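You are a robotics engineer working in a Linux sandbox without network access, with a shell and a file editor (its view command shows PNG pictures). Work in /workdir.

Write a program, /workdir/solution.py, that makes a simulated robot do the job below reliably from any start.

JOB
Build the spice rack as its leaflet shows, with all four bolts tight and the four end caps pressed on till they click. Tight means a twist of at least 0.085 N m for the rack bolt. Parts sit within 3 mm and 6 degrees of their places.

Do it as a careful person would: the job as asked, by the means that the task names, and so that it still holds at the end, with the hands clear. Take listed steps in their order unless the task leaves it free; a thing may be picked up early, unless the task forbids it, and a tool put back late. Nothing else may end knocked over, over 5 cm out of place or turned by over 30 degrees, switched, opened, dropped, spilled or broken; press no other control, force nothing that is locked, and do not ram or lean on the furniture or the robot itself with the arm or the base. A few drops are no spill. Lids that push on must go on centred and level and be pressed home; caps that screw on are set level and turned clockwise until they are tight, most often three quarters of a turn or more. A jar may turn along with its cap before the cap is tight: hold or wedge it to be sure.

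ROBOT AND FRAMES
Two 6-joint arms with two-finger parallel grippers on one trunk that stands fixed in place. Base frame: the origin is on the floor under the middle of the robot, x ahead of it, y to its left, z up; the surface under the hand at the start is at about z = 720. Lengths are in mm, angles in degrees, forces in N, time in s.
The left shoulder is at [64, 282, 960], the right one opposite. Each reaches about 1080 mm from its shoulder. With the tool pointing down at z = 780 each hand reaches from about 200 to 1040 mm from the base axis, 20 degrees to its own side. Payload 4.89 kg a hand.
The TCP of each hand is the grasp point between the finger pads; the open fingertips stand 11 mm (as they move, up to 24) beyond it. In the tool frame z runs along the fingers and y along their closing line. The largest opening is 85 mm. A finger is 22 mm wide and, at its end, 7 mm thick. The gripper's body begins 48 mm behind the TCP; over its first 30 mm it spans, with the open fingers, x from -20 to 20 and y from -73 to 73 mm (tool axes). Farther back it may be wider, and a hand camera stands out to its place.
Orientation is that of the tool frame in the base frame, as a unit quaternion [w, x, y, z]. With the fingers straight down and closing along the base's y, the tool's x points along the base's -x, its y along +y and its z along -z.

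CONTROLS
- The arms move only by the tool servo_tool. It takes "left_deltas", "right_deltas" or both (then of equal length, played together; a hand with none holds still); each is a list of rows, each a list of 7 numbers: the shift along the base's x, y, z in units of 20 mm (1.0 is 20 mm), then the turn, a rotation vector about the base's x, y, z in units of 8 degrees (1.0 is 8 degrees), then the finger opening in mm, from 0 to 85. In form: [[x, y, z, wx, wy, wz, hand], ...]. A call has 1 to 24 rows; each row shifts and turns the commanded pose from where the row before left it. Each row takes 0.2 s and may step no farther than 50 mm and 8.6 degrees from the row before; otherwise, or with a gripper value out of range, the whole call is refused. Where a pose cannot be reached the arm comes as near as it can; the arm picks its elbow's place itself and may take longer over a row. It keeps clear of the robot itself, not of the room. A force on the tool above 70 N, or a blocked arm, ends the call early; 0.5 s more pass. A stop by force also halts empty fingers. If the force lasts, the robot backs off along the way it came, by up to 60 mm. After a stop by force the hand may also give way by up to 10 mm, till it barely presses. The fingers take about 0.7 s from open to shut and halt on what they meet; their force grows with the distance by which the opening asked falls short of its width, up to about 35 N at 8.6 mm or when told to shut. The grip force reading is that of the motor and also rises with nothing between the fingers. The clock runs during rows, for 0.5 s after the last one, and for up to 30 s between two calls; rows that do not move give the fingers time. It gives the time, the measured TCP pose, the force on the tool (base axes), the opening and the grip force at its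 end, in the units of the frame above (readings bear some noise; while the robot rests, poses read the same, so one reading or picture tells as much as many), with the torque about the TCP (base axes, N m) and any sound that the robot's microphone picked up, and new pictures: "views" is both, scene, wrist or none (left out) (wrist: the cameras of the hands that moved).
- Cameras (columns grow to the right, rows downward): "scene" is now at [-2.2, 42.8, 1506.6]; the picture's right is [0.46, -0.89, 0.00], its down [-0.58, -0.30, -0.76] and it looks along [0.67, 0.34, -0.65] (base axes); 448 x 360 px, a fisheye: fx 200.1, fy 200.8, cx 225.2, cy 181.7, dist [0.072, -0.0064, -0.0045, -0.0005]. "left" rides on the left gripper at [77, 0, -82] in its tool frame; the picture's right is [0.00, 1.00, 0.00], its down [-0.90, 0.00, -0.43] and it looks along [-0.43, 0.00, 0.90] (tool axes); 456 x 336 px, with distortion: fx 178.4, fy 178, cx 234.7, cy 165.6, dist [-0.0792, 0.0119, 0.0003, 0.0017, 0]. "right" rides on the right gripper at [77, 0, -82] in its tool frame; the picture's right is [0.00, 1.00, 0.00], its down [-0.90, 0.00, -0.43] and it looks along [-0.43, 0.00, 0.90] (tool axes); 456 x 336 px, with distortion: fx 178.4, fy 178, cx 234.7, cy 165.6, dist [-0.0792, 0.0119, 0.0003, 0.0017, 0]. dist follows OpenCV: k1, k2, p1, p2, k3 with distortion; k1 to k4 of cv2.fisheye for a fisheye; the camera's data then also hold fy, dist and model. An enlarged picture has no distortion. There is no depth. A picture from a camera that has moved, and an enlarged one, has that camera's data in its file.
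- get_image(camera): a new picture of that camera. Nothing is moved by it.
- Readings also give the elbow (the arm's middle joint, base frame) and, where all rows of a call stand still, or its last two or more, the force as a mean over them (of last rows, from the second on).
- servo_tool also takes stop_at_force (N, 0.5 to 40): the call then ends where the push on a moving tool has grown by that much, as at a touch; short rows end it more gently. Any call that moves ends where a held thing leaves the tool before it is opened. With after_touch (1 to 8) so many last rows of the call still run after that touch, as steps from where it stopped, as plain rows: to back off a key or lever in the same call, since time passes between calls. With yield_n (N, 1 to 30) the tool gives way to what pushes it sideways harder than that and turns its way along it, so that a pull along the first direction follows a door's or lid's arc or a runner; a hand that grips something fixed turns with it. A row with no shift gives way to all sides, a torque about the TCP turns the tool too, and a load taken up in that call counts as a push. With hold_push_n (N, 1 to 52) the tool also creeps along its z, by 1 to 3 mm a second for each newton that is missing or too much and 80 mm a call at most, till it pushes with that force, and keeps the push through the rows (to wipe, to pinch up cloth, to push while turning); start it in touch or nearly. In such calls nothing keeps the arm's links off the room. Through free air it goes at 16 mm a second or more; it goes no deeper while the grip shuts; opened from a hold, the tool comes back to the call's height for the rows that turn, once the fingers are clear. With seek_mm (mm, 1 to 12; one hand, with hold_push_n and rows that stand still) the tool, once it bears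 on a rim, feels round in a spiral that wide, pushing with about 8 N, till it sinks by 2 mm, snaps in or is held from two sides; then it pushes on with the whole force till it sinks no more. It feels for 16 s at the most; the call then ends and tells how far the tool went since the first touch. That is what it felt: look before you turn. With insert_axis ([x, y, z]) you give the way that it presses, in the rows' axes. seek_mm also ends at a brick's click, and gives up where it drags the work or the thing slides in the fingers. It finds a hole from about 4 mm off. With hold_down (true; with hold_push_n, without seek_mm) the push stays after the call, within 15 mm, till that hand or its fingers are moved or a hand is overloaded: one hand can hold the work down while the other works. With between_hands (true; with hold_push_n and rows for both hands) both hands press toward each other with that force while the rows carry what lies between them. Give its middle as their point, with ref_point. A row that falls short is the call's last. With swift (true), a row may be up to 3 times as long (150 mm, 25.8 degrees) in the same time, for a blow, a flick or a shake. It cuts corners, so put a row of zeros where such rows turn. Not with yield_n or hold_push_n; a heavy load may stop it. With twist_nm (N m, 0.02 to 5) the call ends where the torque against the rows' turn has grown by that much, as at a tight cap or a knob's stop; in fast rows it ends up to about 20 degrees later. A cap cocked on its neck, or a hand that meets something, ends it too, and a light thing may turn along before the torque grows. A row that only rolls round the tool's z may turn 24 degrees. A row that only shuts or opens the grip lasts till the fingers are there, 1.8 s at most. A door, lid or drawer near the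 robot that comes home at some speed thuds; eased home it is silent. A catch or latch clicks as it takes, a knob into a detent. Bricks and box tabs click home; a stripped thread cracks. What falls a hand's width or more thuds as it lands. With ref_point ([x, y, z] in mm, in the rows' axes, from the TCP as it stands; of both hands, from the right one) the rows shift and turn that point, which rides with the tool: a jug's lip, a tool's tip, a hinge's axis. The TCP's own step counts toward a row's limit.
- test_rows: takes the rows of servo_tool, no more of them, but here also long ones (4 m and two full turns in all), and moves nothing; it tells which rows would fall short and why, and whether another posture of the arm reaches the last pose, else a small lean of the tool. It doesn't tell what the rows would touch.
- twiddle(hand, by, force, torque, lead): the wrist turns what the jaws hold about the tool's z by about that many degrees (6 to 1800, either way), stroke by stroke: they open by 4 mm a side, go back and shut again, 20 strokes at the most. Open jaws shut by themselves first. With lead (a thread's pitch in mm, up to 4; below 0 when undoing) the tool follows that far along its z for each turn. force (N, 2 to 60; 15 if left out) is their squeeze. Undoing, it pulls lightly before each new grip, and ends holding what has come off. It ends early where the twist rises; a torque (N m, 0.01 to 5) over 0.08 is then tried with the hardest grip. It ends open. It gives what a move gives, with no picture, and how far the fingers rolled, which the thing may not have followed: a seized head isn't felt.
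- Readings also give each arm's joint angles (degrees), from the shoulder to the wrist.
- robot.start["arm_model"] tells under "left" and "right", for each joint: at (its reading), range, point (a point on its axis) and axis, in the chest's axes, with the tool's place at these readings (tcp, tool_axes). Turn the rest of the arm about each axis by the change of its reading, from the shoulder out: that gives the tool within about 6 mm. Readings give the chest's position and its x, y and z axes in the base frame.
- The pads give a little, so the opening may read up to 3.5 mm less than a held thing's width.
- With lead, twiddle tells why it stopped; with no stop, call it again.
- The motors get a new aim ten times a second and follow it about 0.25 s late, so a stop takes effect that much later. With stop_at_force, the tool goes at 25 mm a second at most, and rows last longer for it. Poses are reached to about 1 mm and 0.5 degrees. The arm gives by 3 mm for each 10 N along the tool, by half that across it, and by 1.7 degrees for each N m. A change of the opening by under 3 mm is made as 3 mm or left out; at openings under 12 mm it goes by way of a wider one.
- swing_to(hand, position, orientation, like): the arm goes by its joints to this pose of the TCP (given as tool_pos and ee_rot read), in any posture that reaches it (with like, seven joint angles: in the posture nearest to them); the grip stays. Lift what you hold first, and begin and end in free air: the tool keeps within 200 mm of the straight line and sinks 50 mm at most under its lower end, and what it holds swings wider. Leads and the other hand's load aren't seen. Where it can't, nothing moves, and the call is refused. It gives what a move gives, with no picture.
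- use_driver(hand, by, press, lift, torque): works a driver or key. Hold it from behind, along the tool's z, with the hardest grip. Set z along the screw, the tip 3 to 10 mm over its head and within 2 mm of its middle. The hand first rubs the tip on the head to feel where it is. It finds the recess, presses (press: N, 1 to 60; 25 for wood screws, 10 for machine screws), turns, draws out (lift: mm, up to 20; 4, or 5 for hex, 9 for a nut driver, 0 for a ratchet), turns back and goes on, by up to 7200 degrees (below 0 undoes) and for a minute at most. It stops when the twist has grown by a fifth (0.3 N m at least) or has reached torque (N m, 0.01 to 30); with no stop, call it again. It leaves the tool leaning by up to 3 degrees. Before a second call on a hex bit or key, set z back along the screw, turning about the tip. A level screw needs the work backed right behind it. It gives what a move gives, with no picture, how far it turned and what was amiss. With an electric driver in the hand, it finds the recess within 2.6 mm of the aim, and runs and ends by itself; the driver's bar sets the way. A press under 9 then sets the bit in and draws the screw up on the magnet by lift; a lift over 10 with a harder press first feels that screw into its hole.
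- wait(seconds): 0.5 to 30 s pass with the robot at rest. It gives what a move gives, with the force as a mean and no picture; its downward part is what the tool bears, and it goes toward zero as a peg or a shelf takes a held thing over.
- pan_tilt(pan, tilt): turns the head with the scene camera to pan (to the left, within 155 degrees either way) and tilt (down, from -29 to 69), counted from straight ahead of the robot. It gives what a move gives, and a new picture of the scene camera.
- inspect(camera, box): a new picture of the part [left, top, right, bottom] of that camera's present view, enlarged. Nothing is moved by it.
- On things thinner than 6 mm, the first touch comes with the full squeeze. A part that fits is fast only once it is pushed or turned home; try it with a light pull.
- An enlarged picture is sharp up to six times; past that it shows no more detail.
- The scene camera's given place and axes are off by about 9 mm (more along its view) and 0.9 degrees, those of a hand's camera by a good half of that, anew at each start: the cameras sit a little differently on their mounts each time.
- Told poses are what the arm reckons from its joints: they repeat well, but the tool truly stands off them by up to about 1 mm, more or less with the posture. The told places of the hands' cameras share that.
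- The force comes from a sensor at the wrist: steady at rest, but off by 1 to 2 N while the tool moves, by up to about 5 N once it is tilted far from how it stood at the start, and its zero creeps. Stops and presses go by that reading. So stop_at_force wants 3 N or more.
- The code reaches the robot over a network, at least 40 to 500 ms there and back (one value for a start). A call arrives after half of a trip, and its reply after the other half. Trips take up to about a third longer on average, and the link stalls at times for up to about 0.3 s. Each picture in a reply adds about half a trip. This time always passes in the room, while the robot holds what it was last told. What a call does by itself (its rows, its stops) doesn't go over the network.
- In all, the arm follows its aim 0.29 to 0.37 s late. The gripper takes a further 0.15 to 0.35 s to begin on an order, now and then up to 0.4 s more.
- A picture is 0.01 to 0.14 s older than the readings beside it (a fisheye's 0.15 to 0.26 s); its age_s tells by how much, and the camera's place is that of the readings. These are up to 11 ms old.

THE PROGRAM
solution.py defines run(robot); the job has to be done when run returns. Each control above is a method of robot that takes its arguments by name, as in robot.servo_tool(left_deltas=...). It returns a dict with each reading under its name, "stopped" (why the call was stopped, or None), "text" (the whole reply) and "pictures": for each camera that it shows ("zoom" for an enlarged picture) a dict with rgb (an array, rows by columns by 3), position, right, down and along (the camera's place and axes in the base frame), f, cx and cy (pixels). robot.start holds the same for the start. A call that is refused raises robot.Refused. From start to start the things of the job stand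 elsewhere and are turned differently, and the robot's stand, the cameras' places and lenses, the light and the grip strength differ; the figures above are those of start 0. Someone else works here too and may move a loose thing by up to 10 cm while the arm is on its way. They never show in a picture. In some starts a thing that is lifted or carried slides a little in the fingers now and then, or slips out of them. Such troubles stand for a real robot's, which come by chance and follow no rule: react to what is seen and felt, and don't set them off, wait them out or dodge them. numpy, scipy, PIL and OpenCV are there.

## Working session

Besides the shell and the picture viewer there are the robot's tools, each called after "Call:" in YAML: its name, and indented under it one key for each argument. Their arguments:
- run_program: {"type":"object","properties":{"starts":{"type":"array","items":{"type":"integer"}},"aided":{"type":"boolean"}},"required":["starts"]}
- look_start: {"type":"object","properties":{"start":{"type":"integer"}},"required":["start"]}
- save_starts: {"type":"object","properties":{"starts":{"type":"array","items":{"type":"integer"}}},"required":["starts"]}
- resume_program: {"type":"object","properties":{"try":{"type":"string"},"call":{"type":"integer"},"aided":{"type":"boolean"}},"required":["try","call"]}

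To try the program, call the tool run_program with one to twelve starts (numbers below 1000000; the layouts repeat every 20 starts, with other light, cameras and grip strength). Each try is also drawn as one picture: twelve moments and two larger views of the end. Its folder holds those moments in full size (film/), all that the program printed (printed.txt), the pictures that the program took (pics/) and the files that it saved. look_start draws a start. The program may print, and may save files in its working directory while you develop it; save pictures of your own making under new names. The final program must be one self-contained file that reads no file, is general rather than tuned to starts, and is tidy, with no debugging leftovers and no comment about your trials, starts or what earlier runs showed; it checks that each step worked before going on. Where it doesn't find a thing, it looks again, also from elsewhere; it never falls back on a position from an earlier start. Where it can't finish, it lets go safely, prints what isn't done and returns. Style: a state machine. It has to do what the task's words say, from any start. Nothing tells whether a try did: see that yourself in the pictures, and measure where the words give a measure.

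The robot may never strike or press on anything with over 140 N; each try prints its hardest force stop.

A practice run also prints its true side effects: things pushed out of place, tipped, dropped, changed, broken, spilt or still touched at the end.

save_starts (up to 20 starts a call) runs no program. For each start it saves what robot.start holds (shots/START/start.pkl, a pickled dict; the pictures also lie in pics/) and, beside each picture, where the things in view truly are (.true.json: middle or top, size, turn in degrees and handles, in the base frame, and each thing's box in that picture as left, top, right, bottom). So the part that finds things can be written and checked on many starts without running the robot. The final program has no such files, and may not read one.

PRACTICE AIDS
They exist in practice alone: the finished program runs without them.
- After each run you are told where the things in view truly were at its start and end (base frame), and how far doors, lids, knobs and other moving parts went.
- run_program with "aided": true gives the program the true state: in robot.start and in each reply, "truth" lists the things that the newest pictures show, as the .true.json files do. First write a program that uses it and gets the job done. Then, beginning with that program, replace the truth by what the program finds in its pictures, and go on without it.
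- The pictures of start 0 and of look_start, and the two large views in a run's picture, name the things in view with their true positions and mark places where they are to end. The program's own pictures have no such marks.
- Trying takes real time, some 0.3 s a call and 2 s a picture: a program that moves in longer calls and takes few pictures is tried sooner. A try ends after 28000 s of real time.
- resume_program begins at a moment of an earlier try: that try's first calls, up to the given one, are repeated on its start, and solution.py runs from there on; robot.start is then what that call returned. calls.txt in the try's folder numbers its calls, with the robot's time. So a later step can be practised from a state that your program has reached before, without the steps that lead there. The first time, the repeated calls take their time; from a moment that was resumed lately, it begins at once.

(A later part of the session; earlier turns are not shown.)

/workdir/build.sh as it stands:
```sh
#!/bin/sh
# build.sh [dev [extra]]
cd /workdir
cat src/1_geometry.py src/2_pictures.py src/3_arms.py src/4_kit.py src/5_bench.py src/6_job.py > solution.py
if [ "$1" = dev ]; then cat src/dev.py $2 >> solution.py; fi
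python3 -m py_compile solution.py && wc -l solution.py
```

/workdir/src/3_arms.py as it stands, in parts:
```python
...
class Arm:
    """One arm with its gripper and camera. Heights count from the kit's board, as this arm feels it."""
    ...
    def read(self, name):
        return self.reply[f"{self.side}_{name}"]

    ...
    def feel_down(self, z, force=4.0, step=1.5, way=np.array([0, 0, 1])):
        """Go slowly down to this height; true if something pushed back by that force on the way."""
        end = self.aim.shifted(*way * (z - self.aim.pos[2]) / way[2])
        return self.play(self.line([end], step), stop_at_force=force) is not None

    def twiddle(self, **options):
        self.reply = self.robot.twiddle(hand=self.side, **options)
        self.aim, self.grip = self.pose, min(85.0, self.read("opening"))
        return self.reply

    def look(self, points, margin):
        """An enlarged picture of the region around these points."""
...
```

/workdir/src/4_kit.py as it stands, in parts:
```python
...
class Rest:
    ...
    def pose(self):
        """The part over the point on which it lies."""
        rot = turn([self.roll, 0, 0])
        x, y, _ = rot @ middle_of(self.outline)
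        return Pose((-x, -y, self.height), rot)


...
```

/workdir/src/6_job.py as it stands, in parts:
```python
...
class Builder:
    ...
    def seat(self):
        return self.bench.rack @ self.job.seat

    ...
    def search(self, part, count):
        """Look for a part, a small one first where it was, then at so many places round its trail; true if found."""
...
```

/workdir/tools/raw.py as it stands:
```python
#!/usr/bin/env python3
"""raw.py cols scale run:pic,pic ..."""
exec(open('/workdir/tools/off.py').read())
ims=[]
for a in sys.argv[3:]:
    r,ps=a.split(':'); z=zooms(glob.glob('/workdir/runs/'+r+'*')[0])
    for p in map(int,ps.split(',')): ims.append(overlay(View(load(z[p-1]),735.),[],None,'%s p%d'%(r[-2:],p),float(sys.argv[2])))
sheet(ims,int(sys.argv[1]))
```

Call:
run_program:
  starts: [100,101,102,104,107,109,111,113,116,118]

```text
start 100: the program ran to its end; ended at 1684 s after 569 calls; force stops 0; side effects: none; picture: runs/039_start100/film.png
truly, at the start (base frame, mm): bamboo slat middle [545.0, 375.0, 748.0], turned -90.0 degrees; bamboo slat middle [581.0, 375.0, 748.0], turned -90.0 degrees; bamboo slat middle [617.0, 375.0, 748.0], turned -90.0 degrees; bamboo slat middle [653.0, 375.0, 748.0], turned -90.0 degrees; bamboo slat middle [689.0, 375.0, 748.0], turned -90.0 degrees; side frame middle [782.0, 430.0, 815.0], turned -90.0 degrees; guard rod middle [690.0, -120.0, 754.0], turned 0.0 degrees; side frame middle [782.0, 340.0, 815.0], turned -90.0 degrees; guard rod middle [690.0, -160.0, 754.0], turned 0.0 degrees; upper shelf middle [570.0, 80.0, 755.0], turned -90.0 degrees; end cap middle [555.0, -222.0, 748.0], turned -90.0 degrees; end cap middle [603.0, -222.0, 748.0], turned -90.0 degrees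; end cap middle [651.0, -222.0, 748.0], turned -90.0 degrees; end cap middle [699.0, -222.0, 748.0], turned -90.0 degrees; spice rack base middle [710.0, 80.0, 750.0], turned -90.0 degrees; spice rack board middle [690.0, 80.0, 747.0], turned -90.0 degrees
truly, at the end (base frame, mm): bamboo slat middle [744.0, 81.0, 755.0], turned -90.0 degrees; bamboo slat middle [710.0, 80.0, 755.0], turned -90.0 degrees; bamboo slat middle [675.0, 80.0, 755.0], turned -90.0 degrees; bamboo slat middle [727.0, 81.0, 880.0], turned -90.0 degrees; bamboo slat middle [692.0, 81.0, 880.0], turned -91.0 degrees; side frame middle [709.0, 215.0, 823.0], turned -90.0 degrees; guard rod middle [659.0, 80.0, 891.0], turned 90.0 degrees; side frame middle [709.0, -54.0, 823.0], turned -90.0 degrees; guard rod middle [759.0, 80.0, 891.0], turned 90.0 degrees; upper shelf middle [709.0, 81.0, 871.0], turned -90.0 degrees; end cap middle [659.0, 215.0, 906.0], turned -90.0 degrees; rack bolt middle [727.0, -54.0, 865.0], turned -118.0 degrees; end cap middle [759.0, -55.0, 906.0], turned -90.0 degrees; rack bolt middle [691.0, -54.0, 865.0], turned -113.0 degrees; end cap middle [659.0, -54.0, 906.0], turned -90.0 degrees
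the spice rack is built

start 101: the program ran to its end; ended at 1586 s after 560 calls; force stops 0; side effects: none; picture: runs/039_start101/film.png
truly, at the start (base frame, mm): bamboo slat middle [495.0, 275.0, 748.0], turned -90.0 degrees; bamboo slat middle [531.0, 275.0, 748.0], turned -90.0 degrees; bamboo slat middle [567.0, 275.0, 748.0], turned -90.0 degrees; bamboo slat middle [603.0, 275.0, 748.0], turned -90.0 degrees; bamboo slat middle [639.0, 275.0, 748.0], turned -90.0 degrees; side frame middle [732.0, 330.0, 815.0], turned -90.0 degrees; guard rod middle [640.0, -220.0, 754.0], turned 0.0 degrees; side frame middle [732.0, 240.0, 815.0], turned -90.0 degrees; guard rod middle [640.0, -260.0, 754.0], turned 0.0 degrees; upper shelf middle [520.0, -20.0, 755.0], turned -90.0 degrees; end cap middle [505.0, -322.0, 748.0], turned -90.0 degrees; end cap middle [553.0, -322.0, 748.0], turned -90.0 degrees; end cap middle [601.0, -322.0, 748.0], turned -90.0 degrees; end cap middle [649.0, -322.0, 748.0], turned -90.0 degrees; red hex key middle [730.0, -355.0, 787.0], turned 0.0 degrees; spice rack leaflet middle [936.0, 93.0, 853.0], turned -93.0 degrees
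truly, at the end (base frame, mm): bamboo slat middle [694.0, -20.0, 755.0], turned -90.0 degrees; bamboo slat middle [660.0, -20.0, 755.0], turned -90.0 degrees; bamboo slat middle [626.0, -19.0, 755.0], turned -90.0 degrees; bamboo slat middle [678.0, -19.0, 880.0], turned -90.0 degrees; bamboo slat middle [643.0, -20.0, 880.0], turned -91.0 degrees; side frame middle [660.0, -155.0, 823.0], turned -90.0 degrees; guard rod middle [610.0, -20.0, 891.0], turned 90.0 degrees; side frame middle [660.0, 115.0, 823.0], turned -90.0 degrees; guard rod middle [710.0, -20.0, 891.0], turned 90.0 degrees; upper shelf middle [660.0, -20.0, 871.0], turned -90.0 degrees; rack bolt middle [678.0, -155.0, 865.0], turned -114.0 degrees; end cap middle [710.0, -155.0, 906.0], turned -90.0 degrees; rack bolt middle [642.0, -155.0, 865.0], turned -109.0 degrees; end cap middle [610.0, -155.0, 906.0], turned -90.0 degrees
the spice rack is built

start 102: the program ran to its end; ended at 1705 s after 593 calls; force stops 0; side effects: none; picture: runs/039_start102/film.png
truly, at the start (base frame, mm): bamboo slat middle [595.0, 425.0, 748.0], turned -90.0 degrees; bamboo slat middle [631.0, 425.0, 748.0], turned -90.0 degrees; bamboo slat middle [667.0, 425.0, 748.0], turned -90.0 degrees; bamboo slat middle [703.0, 425.0, 748.0], turned -90.0 degrees; bamboo slat middle [739.0, 425.0, 748.0], turned -90.0 degrees; side frame middle [832.0, 480.0, 815.0], turned -90.0 degrees; guard rod middle [740.0, -70.0, 754.0], turned 0.0 degrees; side frame middle [832.0, 390.0, 815.0], turned -90.0 degrees; guard rod middle [740.0, -110.0, 754.0], turned 0.0 degrees; upper shelf middle [620.0, 130.0, 755.0], turned -90.0 degrees; end cap middle [605.0, -172.0, 748.0], turned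 -90.0 degrees; end cap middle [653.0, -172.0, 748.0], turned -90.0 degrees; rack bolt middle [670.0, -235.0, 749.0], turned -90.0 degrees; end cap middle [701.0, -172.0, 748.0], turned -90.0 degrees; rack bolt middle [705.0, -235.0, 749.0], turned -90.0 degrees; end cap middle [749.0, -172.0, 748.0], turned -90.0 degrees
truly, at the end (base frame, mm): bamboo slat middle [794.0, 130.0, 755.0], turned -90.0 degrees; bamboo slat middle [761.0, 129.0, 755.0], turned -90.0 degrees; bamboo slat middle [727.0, 130.0, 755.0], turned -90.0 degrees; bamboo slat middle [777.0, 129.0, 880.0], turned -90.0 degrees; bamboo slat middle [743.0, 129.0, 880.0], turned -90.0 degrees; side frame middle [760.0, 265.0, 823.0], turned -90.0 degrees; guard rod middle [710.0, 130.0, 891.0], turned 90.0 degrees; side frame middle [761.0, -5.0, 823.0], turned -90.0 degrees; guard rod middle [811.0, 130.0, 891.0], turned 90.0 degrees; upper shelf middle [760.0, 129.0, 871.0], turned -90.0 degrees; end cap middle [810.0, 265.0, 906.0], turned -89.0 degrees; end cap middle [710.0, 265.0, 906.0], turned -89.0 degrees; rack bolt middle [779.0, -5.0, 865.0], turned -109.0 degrees; end cap middle [811.0, -5.0, 906.0], turned -90.0 degrees; rack bolt middle [743.0, -6.0, 865.0], turned -114.0 degrees; end cap middle [711.0, -6.0, 906.0], turned -90.0 degrees
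trouble with the bolt: the bolt is not tight
the spice rack is built

start 104: the program ran to its end; ended at 1653 s after 549 calls; force stops 0; side effects: none; picture: runs/039_start104/film.png
truly, at the start (base frame, mm): bamboo slat middle [545.0, 275.0, 748.0], turned -90.0 degrees; bamboo slat middle [581.0, 275.0, 748.0], turned -90.0 degrees; bamboo slat middle [617.0, 275.0, 748.0], turned -90.0 degrees; bamboo slat middle [653.0, 275.0, 748.0], turned -90.0 degrees; bamboo slat middle [689.0, 275.0, 748.0], turned -90.0 degrees; side frame middle [782.0, 330.0, 815.0], turned -90.0 degrees; guard rod middle [690.0, -220.0, 754.0], turned 0.0 degrees; side frame middle [782.0, 240.0, 815.0], turned -90.0 degrees; guard rod middle [690.0, -260.0, 754.0], turned 0.0 degrees; upper shelf middle [570.0, -20.0, 755.0], turned -90.0 degrees; rack bolt middle [550.0, -385.0, 749.0], turned -90.0 degrees; end cap middle [555.0, -322.0, 748.0], turned -90.0 degrees; end cap middle [603.0, -322.0, 748.0], turned -90.0 degrees; end cap middle [651.0, -322.0, 748.0], turned -90.0 degrees; end cap middle [699.0, -322.0, 748.0], turned -90.0 degrees; red hex key middle [780.0, -355.0, 787.0], turned 0.0 degrees
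truly, at the end (base frame, mm): bamboo slat middle [744.0, -20.0, 755.0], turned -90.0 degrees; bamboo slat middle [711.0, -20.0, 755.0], turned -90.0 degrees; bamboo slat middle [676.0, -20.0, 755.0], turned 90.0 degrees; bamboo slat middle [653.0, 275.0, 748.0], turned -90.0 degrees; bamboo slat middle [689.0, 275.0, 748.0], turned -90.0 degrees; side frame middle [938.0, 330.0, 787.0], turned -90.0 degrees; guard rod middle [690.0, -220.0, 754.0], turned 0.0 degrees; side frame middle [710.0, -155.0, 823.0], turned -90.0 degrees; guard rod middle [690.0, -260.0, 754.0], turned 0.0 degrees; upper shelf middle [570.0, -20.0, 755.0], turned -90.0 degrees; rack bolt middle [550.0, -385.0, 749.0], turned -90.0 degrees; end cap middle [555.0, -322.0, 748.0], turned -90.0 degrees; rack bolt middle [585.0, -385.0, 749.0], turned -90.0 degrees; end cap middle [603.0, -322.0, 748.0], turned -90.0 degrees; rack bolt middle [620.0, -385.0, 749.0], turned -90.0 degrees; end cap middle [651.0, -322.0, 748.0], turned -90.0 degrees
trouble with the slat: the part left the fingers
trouble with the slat: the part left the fingers
trouble with the side frame: the part left the fingers
trouble with the side frame: the side frame is not found
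not done: fit the side frame at [  0. 135.] of the rack
not done: fit the upper shelf at [0. 0.] of the rack
not done: fit the bolt at [ 18. 135.] of the rack
not done: fit the bolt at [-18. 135.] of the rack
not done: fit the bolt at [  18. -135.] of the rack
not done: fit the bolt at [ -18. -135.] of the rack
not done: tighten the bolt at [ 18. 135.] of the rack
not done: tighten the bolt at [-18. 135.] of the rack
not done: tighten the bolt at [  18. -135.] of the rack
not done: tighten the bolt at [ -18. -135.] of the rack
not done: fit the slat at [17.  0.] of the rack
not done: fit the slat at [-17.   0.] of the rack
not done: fit the guard rod at [50.  0.] of the rack
not done: fit the guard rod at [-50.   0.] of the rack
not done: fit the end cap at [ 50. 135.] of the rack
not done: fit the end cap at [-50. 135.] of the rack
not done: press the end cap at [ 50. 135.] of the rack
not done: press the end cap at [-50. 135.] of the rack
not done: fit the end cap at [  50. -135.] of the rack
not done: fit the end cap at [ -50. -135.] of the rack
not done: press the end cap at [  50. -135.] of the rack
not done: press the end cap at [ -50. -135.] of the rack

start 107: the program ran to its end; ended at 1733 s after 558 calls; force stops 0; side effects: none; picture: runs/039_start107/film.png
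truly, at the start (base frame, mm): bamboo slat middle [445.0, 275.0, 748.0], turned -90.0 degrees; bamboo slat middle [481.0, 275.0, 748.0], turned -90.0 degrees; bamboo slat middle [517.0, 275.0, 748.0], turned -90.0 degrees; bamboo slat middle [553.0, 275.0, 748.0], turned -90.0 degrees; bamboo slat middle [589.0, 275.0, 748.0], turned -90.0 degrees; side frame middle [682.0, 330.0, 815.0], turned -90.0 degrees; guard rod middle [590.0, -220.0, 754.0], turned 0.0 degrees; side frame middle [682.0, 240.0, 815.0], turned -90.0 degrees; guard rod middle [590.0, -260.0, 754.0], turned 0.0 degrees; upper shelf middle [470.0, -20.0, 755.0], turned -90.0 degrees; end cap middle [455.0, -322.0, 748.0], turned -90.0 degrees; end cap middle [503.0, -322.0, 748.0], turned -90.0 degrees; end cap middle [551.0, -322.0, 748.0], turned -90.0 degrees; end cap middle [599.0, -322.0, 748.0], turned -90.0 degrees; red hex key middle [680.0, -355.0, 787.0], turned 0.0 degrees; spice rack base middle [610.0, -20.0, 750.0], turned -90.0 degrees
truly, at the end (base frame, mm): bamboo slat middle [645.0, -20.0, 755.0], turned -90.0 degrees; bamboo slat middle [610.0, -20.0, 755.0], turned -90.0 degrees; bamboo slat middle [576.0, -20.0, 755.0], turned -90.0 degrees; bamboo slat middle [627.0, -20.0, 880.0], turned -90.0 degrees; bamboo slat middle [593.0, -20.0, 880.0], turned -90.0 degrees; side frame middle [610.0, -155.0, 823.0], turned -90.0 degrees; guard rod middle [560.0, -20.0, 891.0], turned 90.0 degrees; side frame middle [610.0, 115.0, 823.0], turned -90.0 degrees; guard rod middle [660.0, -19.0, 891.0], turned 90.0 degrees; upper shelf middle [610.0, -20.0, 871.0], turned -90.0 degrees; end cap middle [560.0, 115.0, 906.0], turned -90.0 degrees; rack bolt middle [628.0, -155.0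, 865.0], turned -114.0 degrees; end cap middle [660.0, -155.0, 906.0], turned -90.0 degrees; rack bolt middle [592.0, -155.0, 865.0], turned -116.0 degrees; end cap middle [560.0, -155.0, 906.0], turned -90.0 degrees
the spice rack is built

start 109: the program ran to its end; ended at 1761 s after 607 calls; force stops 0; side effects: none; picture: runs/039_start109/film.png
truly, at the start (base frame, mm): bamboo slat middle [645.0, 225.0, 748.0], turned -90.0 degrees; bamboo slat middle [681.0, 225.0, 748.0], turned -90.0 degrees; bamboo slat middle [717.0, 225.0, 748.0], turned -90.0 degrees; bamboo slat middle [753.0, 225.0, 748.0], turned -90.0 degrees; bamboo slat middle [789.0, 225.0, 748.0], turned -90.0 degrees; side frame middle [882.0, 280.0, 815.0], turned -90.0 degrees; guard rod middle [790.0, -270.0, 754.0], turned 0.0 degrees; side frame middle [882.0, 190.0, 815.0], turned -90.0 degrees; guard rod middle [790.0, -310.0, 754.0], turned 0.0 degrees; upper shelf middle [670.0, -70.0, 755.0], turned -90.0 degrees; end cap middle [655.0, -372.0, 748.0], turned -90.0 degrees; end cap middle [703.0, -372.0, 748.0], turned -90.0 degrees; rack bolt middle [720.0, -435.0, 749.0], turned -90.0 degrees; end cap middle [751.0, -372.0, 748.0], turned -90.0 degrees; end cap middle [799.0, -372.0, 748.0], turned -90.0 degrees; red hex key middle [880.0, -405.0, 787.0], turned 0.0 degrees
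truly, at the end (base frame, mm): bamboo slat middle [844.0, -69.0, 755.0], turned -90.0 degrees; bamboo slat middle [810.0, -70.0, 755.0], turned 90.0 degrees; bamboo slat middle [775.0, -70.0, 755.0], turned -90.0 degrees; bamboo slat middle [827.0, -69.0, 880.0], turned -89.0 degrees; bamboo slat middle [793.0, -69.0, 880.0], turned 90.0 degrees; side frame middle [811.0, -204.0, 823.0], turned -90.0 degrees; guard rod middle [759.0, -69.0, 891.0], turned 90.0 degrees; side frame middle [809.0, 65.0, 823.0], turned -90.0 degrees; guard rod middle [860.0, -69.0, 891.0], turned 90.0 degrees; upper shelf middle [811.0, -69.0, 871.0], turned -89.0 degrees; end cap middle [859.0, 66.0, 906.0], turned -90.0 degrees; end cap middle [759.0, 65.0, 906.0], turned -90.0 degrees; rack bolt middle [829.0, -204.0, 865.0], turned -115.0 degrees; end cap middle [861.0, -204.0, 906.0], turned -90.0 degrees; rack bolt middle [793.0, -204.0, 865.0], turned -117.0 degrees; end cap middle [761.0, -205.0, 906.0], turned -90.0 degrees
trouble with the bolt: the bolt is not tight
the spice rack is built

start 111: the program ran to its end; ended at 1767 s after 553 calls; force stops 0; side effects: none; picture: runs/039_start111/film.png
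truly, at the start (base frame, mm): bamboo slat middle [595.0, 325.0, 748.0], turned -90.0 degrees; bamboo slat middle [631.0, 325.0, 748.0], turned -90.0 degrees; bamboo slat middle [667.0, 325.0, 748.0], turned -90.0 degrees; bamboo slat middle [703.0, 325.0, 748.0], turned -90.0 degrees; bamboo slat middle [739.0, 325.0, 748.0], turned -90.0 degrees; side frame middle [832.0, 380.0, 815.0], turned -90.0 degrees; guard rod middle [740.0, -170.0, 754.0], turned 0.0 degrees; side frame middle [832.0, 290.0, 815.0], turned -90.0 degrees; guard rod middle [740.0, -210.0, 754.0], turned 0.0 degrees; upper shelf middle [620.0, 30.0, 755.0], turned -90.0 degrees; rack bolt middle [600.0, -335.0, 749.0], turned -90.0 degrees; end cap middle [605.0, -272.0, 748.0], turned -90.0 degrees; rack bolt middle [635.0, -335.0, 749.0], turned -90.0 degrees; end cap middle [653.0, -272.0, 748.0], turned -90.0 degrees; rack bolt middle [670.0, -335.0, 749.0], turned -90.0 degrees; end cap middle [701.0, -272.0, 748.0], turned -90.0 degrees
truly, at the end (base frame, mm): bamboo slat middle [794.0, 30.0, 755.0], turned -90.0 degrees; bamboo slat middle [760.0, 30.0, 755.0], turned -90.0 degrees; bamboo slat middle [726.0, 30.0, 755.0], turned -90.0 degrees; bamboo slat middle [777.0, 30.0, 880.0], turned -90.0 degrees; bamboo slat middle [743.0, 30.0, 880.0], turned -90.0 degrees; side frame middle [760.0, 165.0, 823.0], turned -90.0 degrees; guard rod middle [710.0, 30.0, 891.0], turned 90.0 degrees; side frame middle [760.0, -105.0, 823.0], turned -90.0 degrees; guard rod middle [810.0, 30.0, 891.0], turned 90.0 degrees; upper shelf middle [760.0, 30.0, 871.0], turned -90.0 degrees; end cap middle [810.0, 165.0, 906.0], turned -90.0 degrees; rack bolt middle [742.0, 165.0, 865.0],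 turned -103.0 degrees; end cap middle [710.0, 165.0, 906.0], turned -90.0 degrees; rack bolt middle [778.0, -105.0, 865.0], turned -110.0 degrees; end cap middle [810.0, -105.0, 906.0], turned -90.0 degrees; rack bolt middle [742.0, -105.0, 865.0], turned -116.0 degrees
the spice rack is built

start 113: the program ran to its end; ended at 1867 s after 558 calls; force stops 0; side effects: none; picture: runs/039_start113/film.png
truly, at the start (base frame, mm): bamboo slat middle [645.0, 375.0, 748.0], turned -90.0 degrees; bamboo slat middle [681.0, 375.0, 748.0], turned -90.0 degrees; bamboo slat middle [717.0, 375.0, 748.0], turned -90.0 degrees; bamboo slat middle [753.0, 375.0, 748.0], turned -90.0 degrees; bamboo slat middle [789.0, 375.0, 748.0], turned -90.0 degrees; side frame middle [882.0, 430.0, 815.0], turned -90.0 degrees; guard rod middle [790.0, -120.0, 754.0], turned 0.0 degrees; side frame middle [882.0, 340.0, 815.0], turned -90.0 degrees; guard rod middle [790.0, -160.0, 754.0], turned 0.0 degrees; upper shelf middle [670.0, 80.0, 755.0], turned -90.0 degrees; end cap middle [655.0, -222.0, 748.0], turned -90.0 degrees; rack bolt middle [685.0, -285.0, 749.0], turned -90.0 degrees; end cap middle [703.0, -222.0, 748.0], turned -90.0 degrees; rack bolt middle [720.0, -285.0, 749.0], turned -90.0 degrees; end cap middle [751.0, -222.0, 748.0], turned -90.0 degrees; end cap middle [799.0, -222.0, 748.0], turned -90.0 degrees
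truly, at the end (base frame, mm): bamboo slat middle [845.0, 80.0, 755.0], turned -90.0 degrees; bamboo slat middle [810.0, 80.0, 755.0], turned -90.0 degrees; bamboo slat middle [776.0, 81.0, 755.0], turned -90.0 degrees; bamboo slat middle [827.0, 79.0, 880.0], turned -90.0 degrees; bamboo slat middle [794.0, 80.0, 880.0], turned -90.0 degrees; side frame middle [811.0, 215.0, 823.0], turned -90.0 degrees; guard rod middle [760.0, 80.0, 891.0], turned 90.0 degrees; side frame middle [810.0, -55.0, 823.0], turned -90.0 degrees; guard rod middle [860.0, 80.0, 891.0], turned -90.0 degrees; upper shelf middle [811.0, 80.0, 871.0], turned -90.0 degrees; end cap middle [861.0, 215.0, 906.0], turned -90.0 degrees; rack bolt middle [793.0, 215.0, 865.0], turned -52.0 degrees; end cap middle [761.0, 215.0, 906.0], turned -90.0 degrees; rack bolt middle [828.0, -55.0, 865.0], turned -107.0 degrees; end cap middle [860.0, -55.0, 906.0], turned -90.0 degrees; rack bolt middle [792.0, -54.0, 865.0], turned -110.0 degrees
the spice rack is built

start 116: the program ran to its end; ended at 1834 s after 573 calls; force stops 0; side effects: none; picture: runs/039_start116/film.png
truly, at the start (base frame, mm): bamboo slat middle [595.0, 325.0, 748.0], turned -90.0 degrees; bamboo slat middle [631.0, 325.0, 748.0], turned -90.0 degrees; bamboo slat middle [667.0, 325.0, 748.0], turned -90.0 degrees; bamboo slat middle [703.0, 325.0, 748.0], turned -90.0 degrees; bamboo slat middle [739.0, 325.0, 748.0], turned -90.0 degrees; side frame middle [832.0, 380.0, 815.0], turned -90.0 degrees; guard rod middle [740.0, -170.0, 754.0], turned 0.0 degrees; side frame middle [832.0, 290.0, 815.0], turned -90.0 degrees; guard rod middle [740.0, -210.0, 754.0], turned 0.0 degrees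; upper shelf middle [620.0, 30.0, 755.0], turned -90.0 degrees; rack bolt middle [600.0, -335.0, 749.0], turned -90.0 degrees; end cap middle [605.0, -272.0, 748.0], turned -90.0 degrees; rack bolt middle [635.0, -335.0, 749.0], turned -90.0 degrees; end cap middle [653.0, -272.0, 748.0], turned -90.0 degrees; rack bolt middle [670.0, -335.0, 749.0], turned -90.0 degrees; end cap middle [701.0, -272.0, 748.0], turned -90.0 degrees
truly, at the end (base frame, mm): bamboo slat middle [794.0, 30.0, 755.0], turned -90.0 degrees; bamboo slat middle [760.0, 30.0, 755.0], turned -90.0 degrees; bamboo slat middle [726.0, 31.0, 755.0], turned -90.0 degrees; bamboo slat middle [777.0, 30.0, 880.0], turned -90.0 degrees; bamboo slat middle [743.0, 30.0, 880.0], turned -90.0 degrees; side frame middle [760.0, 165.0, 823.0], turned -90.0 degrees; guard rod middle [710.0, 31.0, 891.0], turned 90.0 degrees; side frame middle [760.0, -105.0, 823.0], turned -90.0 degrees; guard rod middle [810.0, 30.0, 891.0], turned 90.0 degrees; upper shelf middle [760.0, 30.0, 871.0], turned -90.0 degrees; end cap middle [810.0, 166.0, 906.0], turned -89.0 degrees; end cap middle [710.0, 165.0, 906.0], turned -90.0 degrees; rack bolt middle [778.0, -105.0, 865.0], turned -113.0 degrees; end cap middle [810.0, -105.0, 906.0], turned -90.0 degrees; rack bolt middle [742.0, -105.0, 865.0], turned -119.0 degrees; end cap middle [710.0, -104.0, 906.0], turned -90.0 degrees
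the spice rack is built

start 118: the program ran to its end; ended at 1641 s after 586 calls; force stops 0; side effects: none; picture: runs/039_start118/film.png
truly, at the start (base frame, mm): bamboo slat middle [645.0, 275.0, 748.0], turned -90.0 degrees; bamboo slat middle [681.0, 275.0, 748.0], turned -90.0 degrees; bamboo slat middle [717.0, 275.0, 748.0], turned -90.0 degrees; bamboo slat middle [753.0, 275.0, 748.0], turned -90.0 degrees; bamboo slat middle [789.0, 275.0, 748.0], turned -90.0 degrees; side frame middle [882.0, 330.0, 815.0], turned -90.0 degrees; guard rod middle [790.0, -220.0, 754.0], turned 0.0 degrees; side frame middle [882.0, 240.0, 815.0], turned -90.0 degrees; guard rod middle [790.0, -260.0, 754.0], turned 0.0 degrees; upper shelf middle [670.0, -20.0, 755.0], turned -90.0 degrees; rack bolt middle [650.0, -385.0, 749.0], turned -90.0 degrees; end cap middle [655.0, -322.0, 748.0], turned -90.0 degrees; end cap middle [703.0, -322.0, 748.0], turned -90.0 degrees; end cap middle [751.0, -322.0, 748.0], turned -90.0 degrees; end cap middle [799.0, -322.0, 748.0], turned -90.0 degrees; red hex key middle [880.0, -355.0, 787.0], turned 0.0 degrees
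truly, at the end (base frame, mm): bamboo slat middle [844.0, -20.0, 755.0], turned 90.0 degrees; bamboo slat middle [810.0, -20.0, 755.0], turned -90.0 degrees; bamboo slat middle [776.0, -19.0, 755.0], turned -90.0 degrees; bamboo slat middle [826.0, -20.0, 880.0], turned 90.0 degrees; bamboo slat middle [793.0, -19.0, 880.0], turned -90.0 degrees; side frame middle [810.0, -155.0, 823.0], turned -90.0 degrees; guard rod middle [759.0, -20.0, 891.0], turned 90.0 degrees; side frame middle [809.0, 115.0, 823.0], turned -90.0 degrees; guard rod middle [860.0, -20.0, 891.0], turned 90.0 degrees; upper shelf middle [810.0, -20.0, 871.0], turned -90.0 degrees; rack bolt middle [827.0, 115.0, 865.0], turned -79.0 degrees; end cap middle [859.0, 115.0, 906.0], turned 0.0 degrees; end cap middle [759.0, 115.0, 906.0], turned -90.0 degrees; rack bolt middle [828.0, -155.0, 865.0], turned -114.0 degrees; end cap middle [860.0, -155.0, 906.0], turned -90.0 degrees; rack bolt middle [792.0, -155.0, 865.0], turned -115.0 degrees
trouble with the slat: the side frame is not seen
trouble with the slat: the side frame is not seen
trouble with the slat: the side frame is not seen
the spice rack is built
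```

```bash
cd /workdir && cp solution.py old/solution_039.py && python - <<'E'
from PIL import Image, ImageDraw
import glob
S=Image.new('RGB',(5*380,2*330))
for k,s in enumerate([100,101,102,104,107,109,111,113,116,118]):
    f=sorted(glob.glob('/workdir/runs/039_start%d/film/*.png'%s))[-1]
    im=Image.open(f); w,h=im.size
    im=im.crop((int(w*.32),int(h*.15),int(w*.68),int(h*.65))).resize((380,330),Image.LANCZOS)
    ImageDraw.Draw(im).text((4,4),str(s),fill=(255,0,0))
    S.paste(im,(380*(k%5),330*(k//5)))
S.save('/tmp/m.png')
E
```

```text
(no output)
```

View /tmp/m.png

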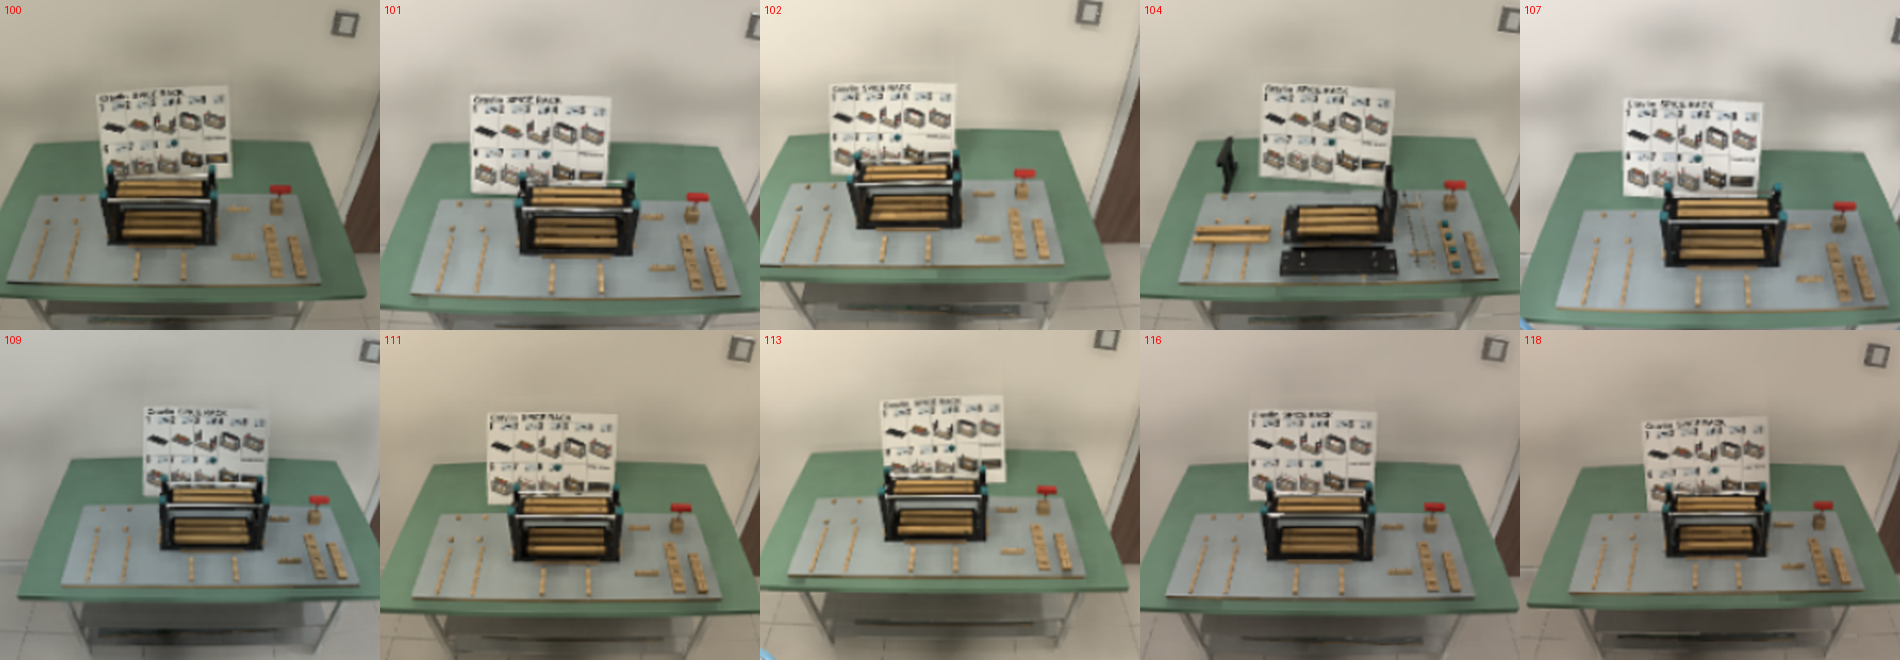

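View /workdir/runs/039_start104/film.png

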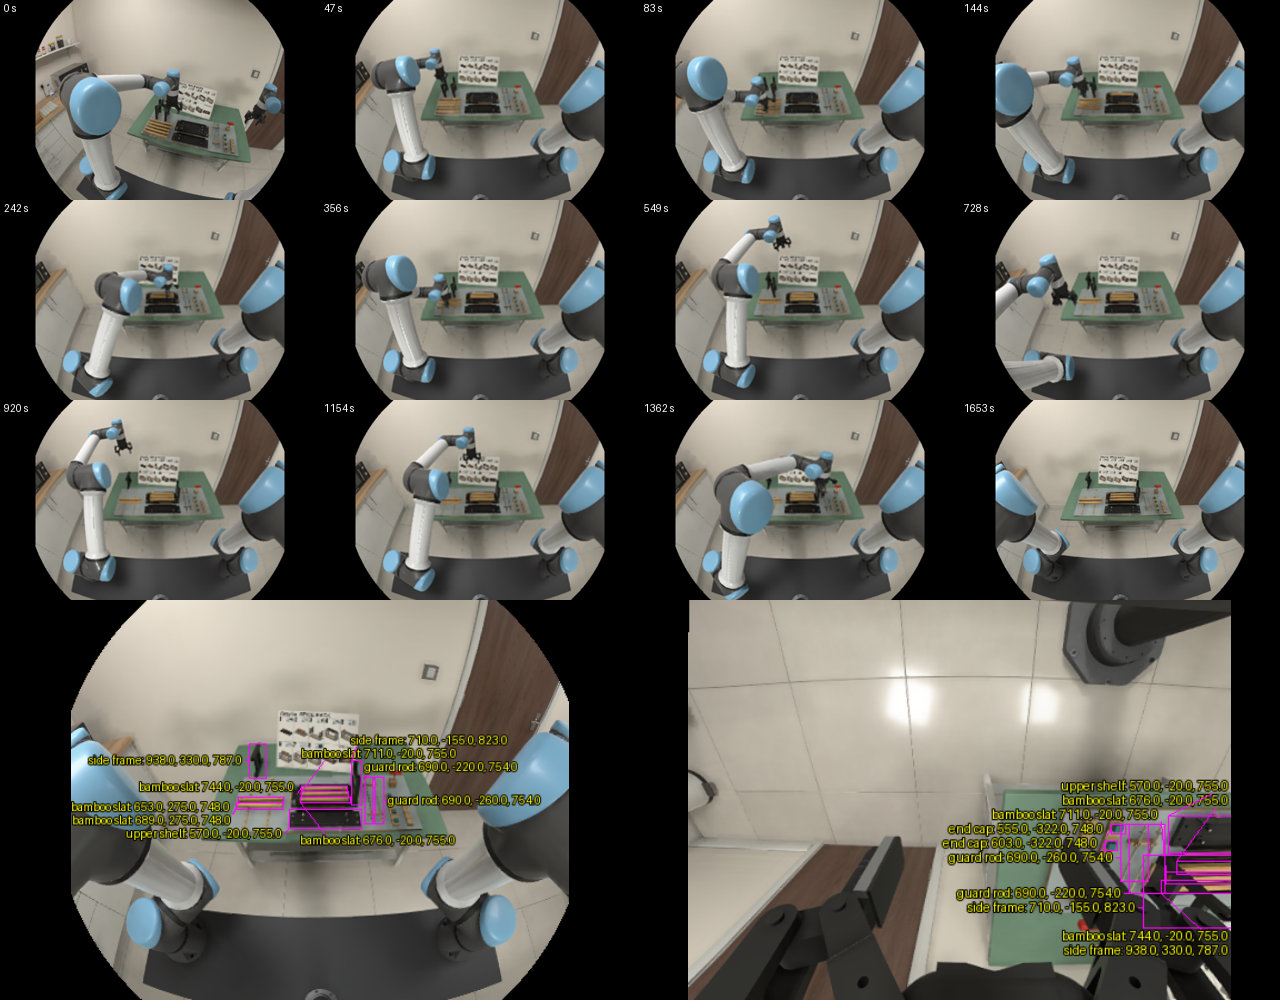

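```bash
cd /workdir && for s in 100 102 109 113 118; do echo == $s; awk '{t=$2; if ($4=="twiddle") printf "%s:%d ", $1, t-p; p=t} END {print ""}' runs/039_start$s/calls.txt; done; head -45 runs/039_start118/calls.txt | awk '{printf "%s:%s ", $1,$4}'; echo; python tools/raw.py 4 0.7 039_start118:1,2,3,4,5,6,7,8
```

```text
== 100
280:65 282:63 284:34 298:65 300:63 302:34 321:65 323:62 325:35 340:64 342:62 344:35 
== 102
278:64 280:61 282:34 296:64 298:61 300:34 318:63 320:61 322:22 324:2 326:2 328:2 330:2 332:2 334:2 336:2 338:2 359:26 375:64 376:62 378:34 
== 109
290:63 291:61 292:34 306:66 308:72 310:2 312:2 313:2 314:2 315:2 316:2 317:2 318:2 319:2 320:2 340:37 356:63 358:60 360:34 374:62 376:61 377:34 
== 113
280:65 282:62 283:34 298:65 300:62 302:34 321:64 323:62 324:35 338:64 340:62 342:45 
== 118
299:62 300:60 301:34 319:63 321:61 322:34 341:63 342:61 344:34 358:63 360:60 362:34 
1:servo_tool 2:servo_tool 3:pan_tilt 4:inspect 5:servo_tool 6:inspect 7:servo_tool 8:servo_tool 9:inspect 10:servo_tool 11:servo_tool 12:inspect 13:servo_tool 14:servo_tool 15:inspect 16:servo_tool 17:inspect 18:servo_tool 19:inspect 20:servo_tool 21:inspect 22:servo_tool 23:inspect 24:servo_tool 25:inspect 26:servo_tool 27:inspect 28:servo_tool 29:inspect 30:servo_tool 31:servo_tool 32:servo_tool 33:servo_tool 34:inspect 35:servo_tool 36:inspect 37:servo_tool 38:inspect 39:servo_tool 40:inspect 41:servo_tool 42:inspect 43:servo_tool 44:servo_tool 45:servo_tool 
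```

View /tmp/m.png

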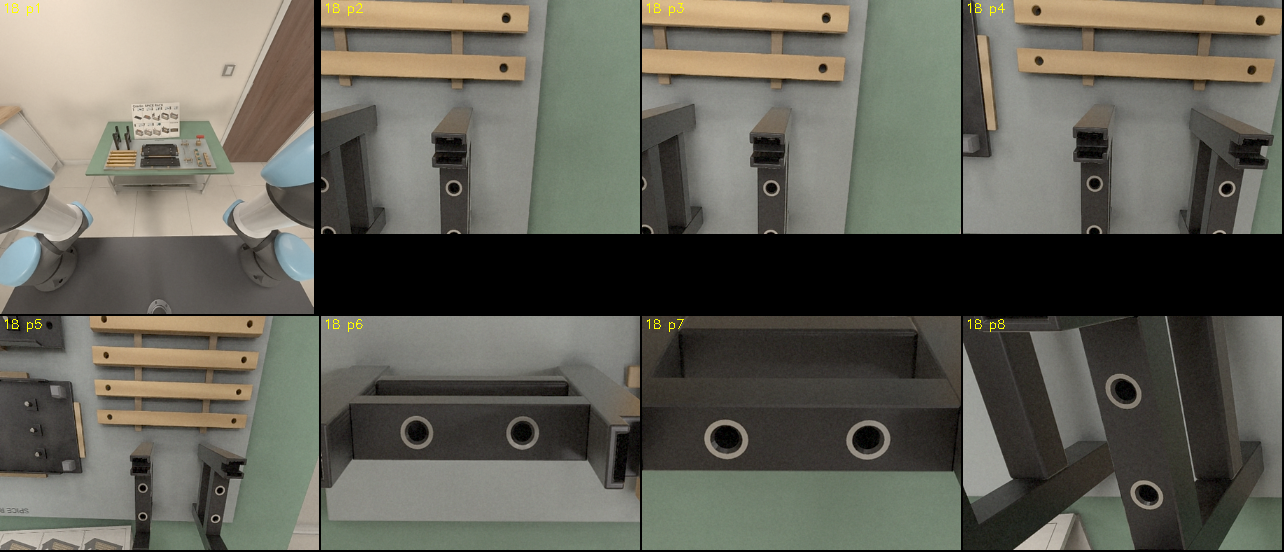

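```bash
cd /workdir && cat > /tmp/t.py <<'E'

def run(robot):
    print(robot.start['text'][:900])
    a = Arm(robot, 'left')
    a.look([a.pose((0, 0, 24))], 25)
    a.feel_down(a.pose.pos[2] - 2)
    print(a.reply['stopped'], a.pose.pos, a.read('ft_force'))
    r = a.twiddle(by=1800, lead=1.0, torque=0.14)
    print(r['text'][:700])
    a.look([a.pose((0, 0, 24))], 25)
E
./build.sh dev /tmp/t.py; sed -n 300,314p runs/039_start109/calls.txt | tr '\n' ';'
```

```text
2061 solution.py
300 712.2 s servo_tool;301 712.4 s inspect;302 715.0 s servo_tool;303 715.2 s inspect;304 717.2 s servo_tool;305 719.2 s servo_tool;306 785.5 s twiddle;307 786.7 s servo_tool;308 859.5 s twiddle;309 861.3 s servo_tool;310 863.7 s twiddle;311 864.6 s servo_tool;312 866.9 s twiddle;313 869.2 s twiddle;314 871.4 s twiddle;
```

Call:
resume_program:
  try: "039_start109"
  call: 308
  aided: true

```text
start 109: the program crashed; ended at 860 s after 0 calls; force stops 0; side effects: none; picture: runs/040_start109/film.png
truly, at the start (base frame, mm): bamboo slat middle [645.0, 225.0, 748.0], turned -90.0 degrees; bamboo slat middle [681.0, 225.0, 748.0], turned -90.0 degrees; bamboo slat middle [717.0, 225.0, 748.0], turned -90.0 degrees; bamboo slat middle [753.0, 225.0, 748.0], turned -90.0 degrees; bamboo slat middle [789.0, 225.0, 748.0], turned -90.0 degrees; side frame middle [882.0, 280.0, 815.0], turned -90.0 degrees; guard rod middle [790.0, -270.0, 754.0], turned 0.0 degrees; side frame middle [882.0, 190.0, 815.0], turned -90.0 degrees; guard rod middle [790.0, -310.0, 754.0], turned 0.0 degrees; upper shelf middle [670.0, -70.0, 755.0], turned -90.0 degrees; end cap middle [655.0, -372.0, 748.0], turned -90.0 degrees; end cap middle [703.0, -372.0, 748.0], turned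 -90.0 degrees; rack bolt middle [720.0, -435.0, 749.0], turned -90.0 degrees; end cap middle [751.0, -372.0, 748.0], turned -90.0 degrees; end cap middle [799.0, -372.0, 748.0], turned -90.0 degrees; red hex key middle [880.0, -405.0, 787.0], turned 0.0 degrees
truly, at the end (base frame, mm): bamboo slat middle [843.0, -69.0, 755.0], turned -90.0 degrees; bamboo slat middle [809.0, -70.0, 755.0], turned 90.0 degrees; bamboo slat middle [775.0, -70.0, 755.0], turned -90.0 degrees; bamboo slat middle [753.0, 225.0, 748.0], turned -90.0 degrees; bamboo slat middle [789.0, 225.0, 748.0], turned -90.0 degrees; side frame middle [811.0, -204.0, 823.0], turned -89.0 degrees; guard rod middle [790.0, -270.0, 754.0], turned 0.0 degrees; side frame middle [809.0, 66.0, 823.0], turned -90.0 degrees; guard rod middle [790.0, -310.0, 754.0], turned 0.0 degrees; upper shelf middle [810.0, -69.0, 872.0], turned -89.0 degrees; end cap middle [655.0, -372.0, 748.0], turned -90.0 degrees; end cap middle [703.0, -372.0, 748.0], turned -90.0 degrees; rack bolt middle [829.0, -204.0, 871.0], turned -89.0 degrees; end cap middle [751.0, -372.0, 748.0], turned -90.0 degrees; end cap middle [799.0, -372.0, 748.0], turned -90.0 degrees; spice rack base middle [810.0, -69.0, 750.0], turned -90.0 degrees
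time: 859.5
left_tool_pos: [800.1, 63.4, 899.8]
left_ee_rot: [-0.002, 0.816, 0.578, 0.005]
left_ft_force: [0.5, 0.4, -0.1]
left_mean force: [0.52, 0.3, 0.07]
left_torque: [-0.08, 0.08, -0.01]
left_opening: 0.0
left_grasp_force: 29.7
left_joint angles: [16.5, 50.6, 0.0, 52.4, 103.1, 90.6, -92.9]
left_elbow: [373.1, 320.0, 1230.1]
right_tool_pos: [379.7, -640.5, 1049.4]
right_ee_rot: [0.0, -0.001, 1.0, 0.001]
right_ft_force: [-0.5, 0.1, -0.2]
right_mean force: [-0.31, -0.15, -0.1]
right_torque: [0.0, -0.08, -0.02]
right_opening: 14.8
right_grasp_force: 0.0
right_joint angles: [-54.8, -16.4, 0.0, 117.6, 101.1, 89.9, -54.9]
right_elbow: [-3.0, -318.1, 1367.8]
chest position: [-0.1, 0.1, 960.0]
chest axes: [[1.0, 0.0, 0.0], [0.0, 1.0, 0.0], [0.0, 0.0, 1.0]]
head pan, tilt: [0.0, 48.0]
fingers rolled: 720.0
strokes: 5
stopped: the grip shut on nothing
Traceback (most recent call last):
  File "solution.py", line 2055, in run
    a = Arm(robot, 'left')
  File "solution.py", line 582, in __init__
    self.lens = robot.start["pictures"][side]
                ~~~~~~~~~~~~~~~~~~~~~~~^^^^^^
KeyError: 'left'
```

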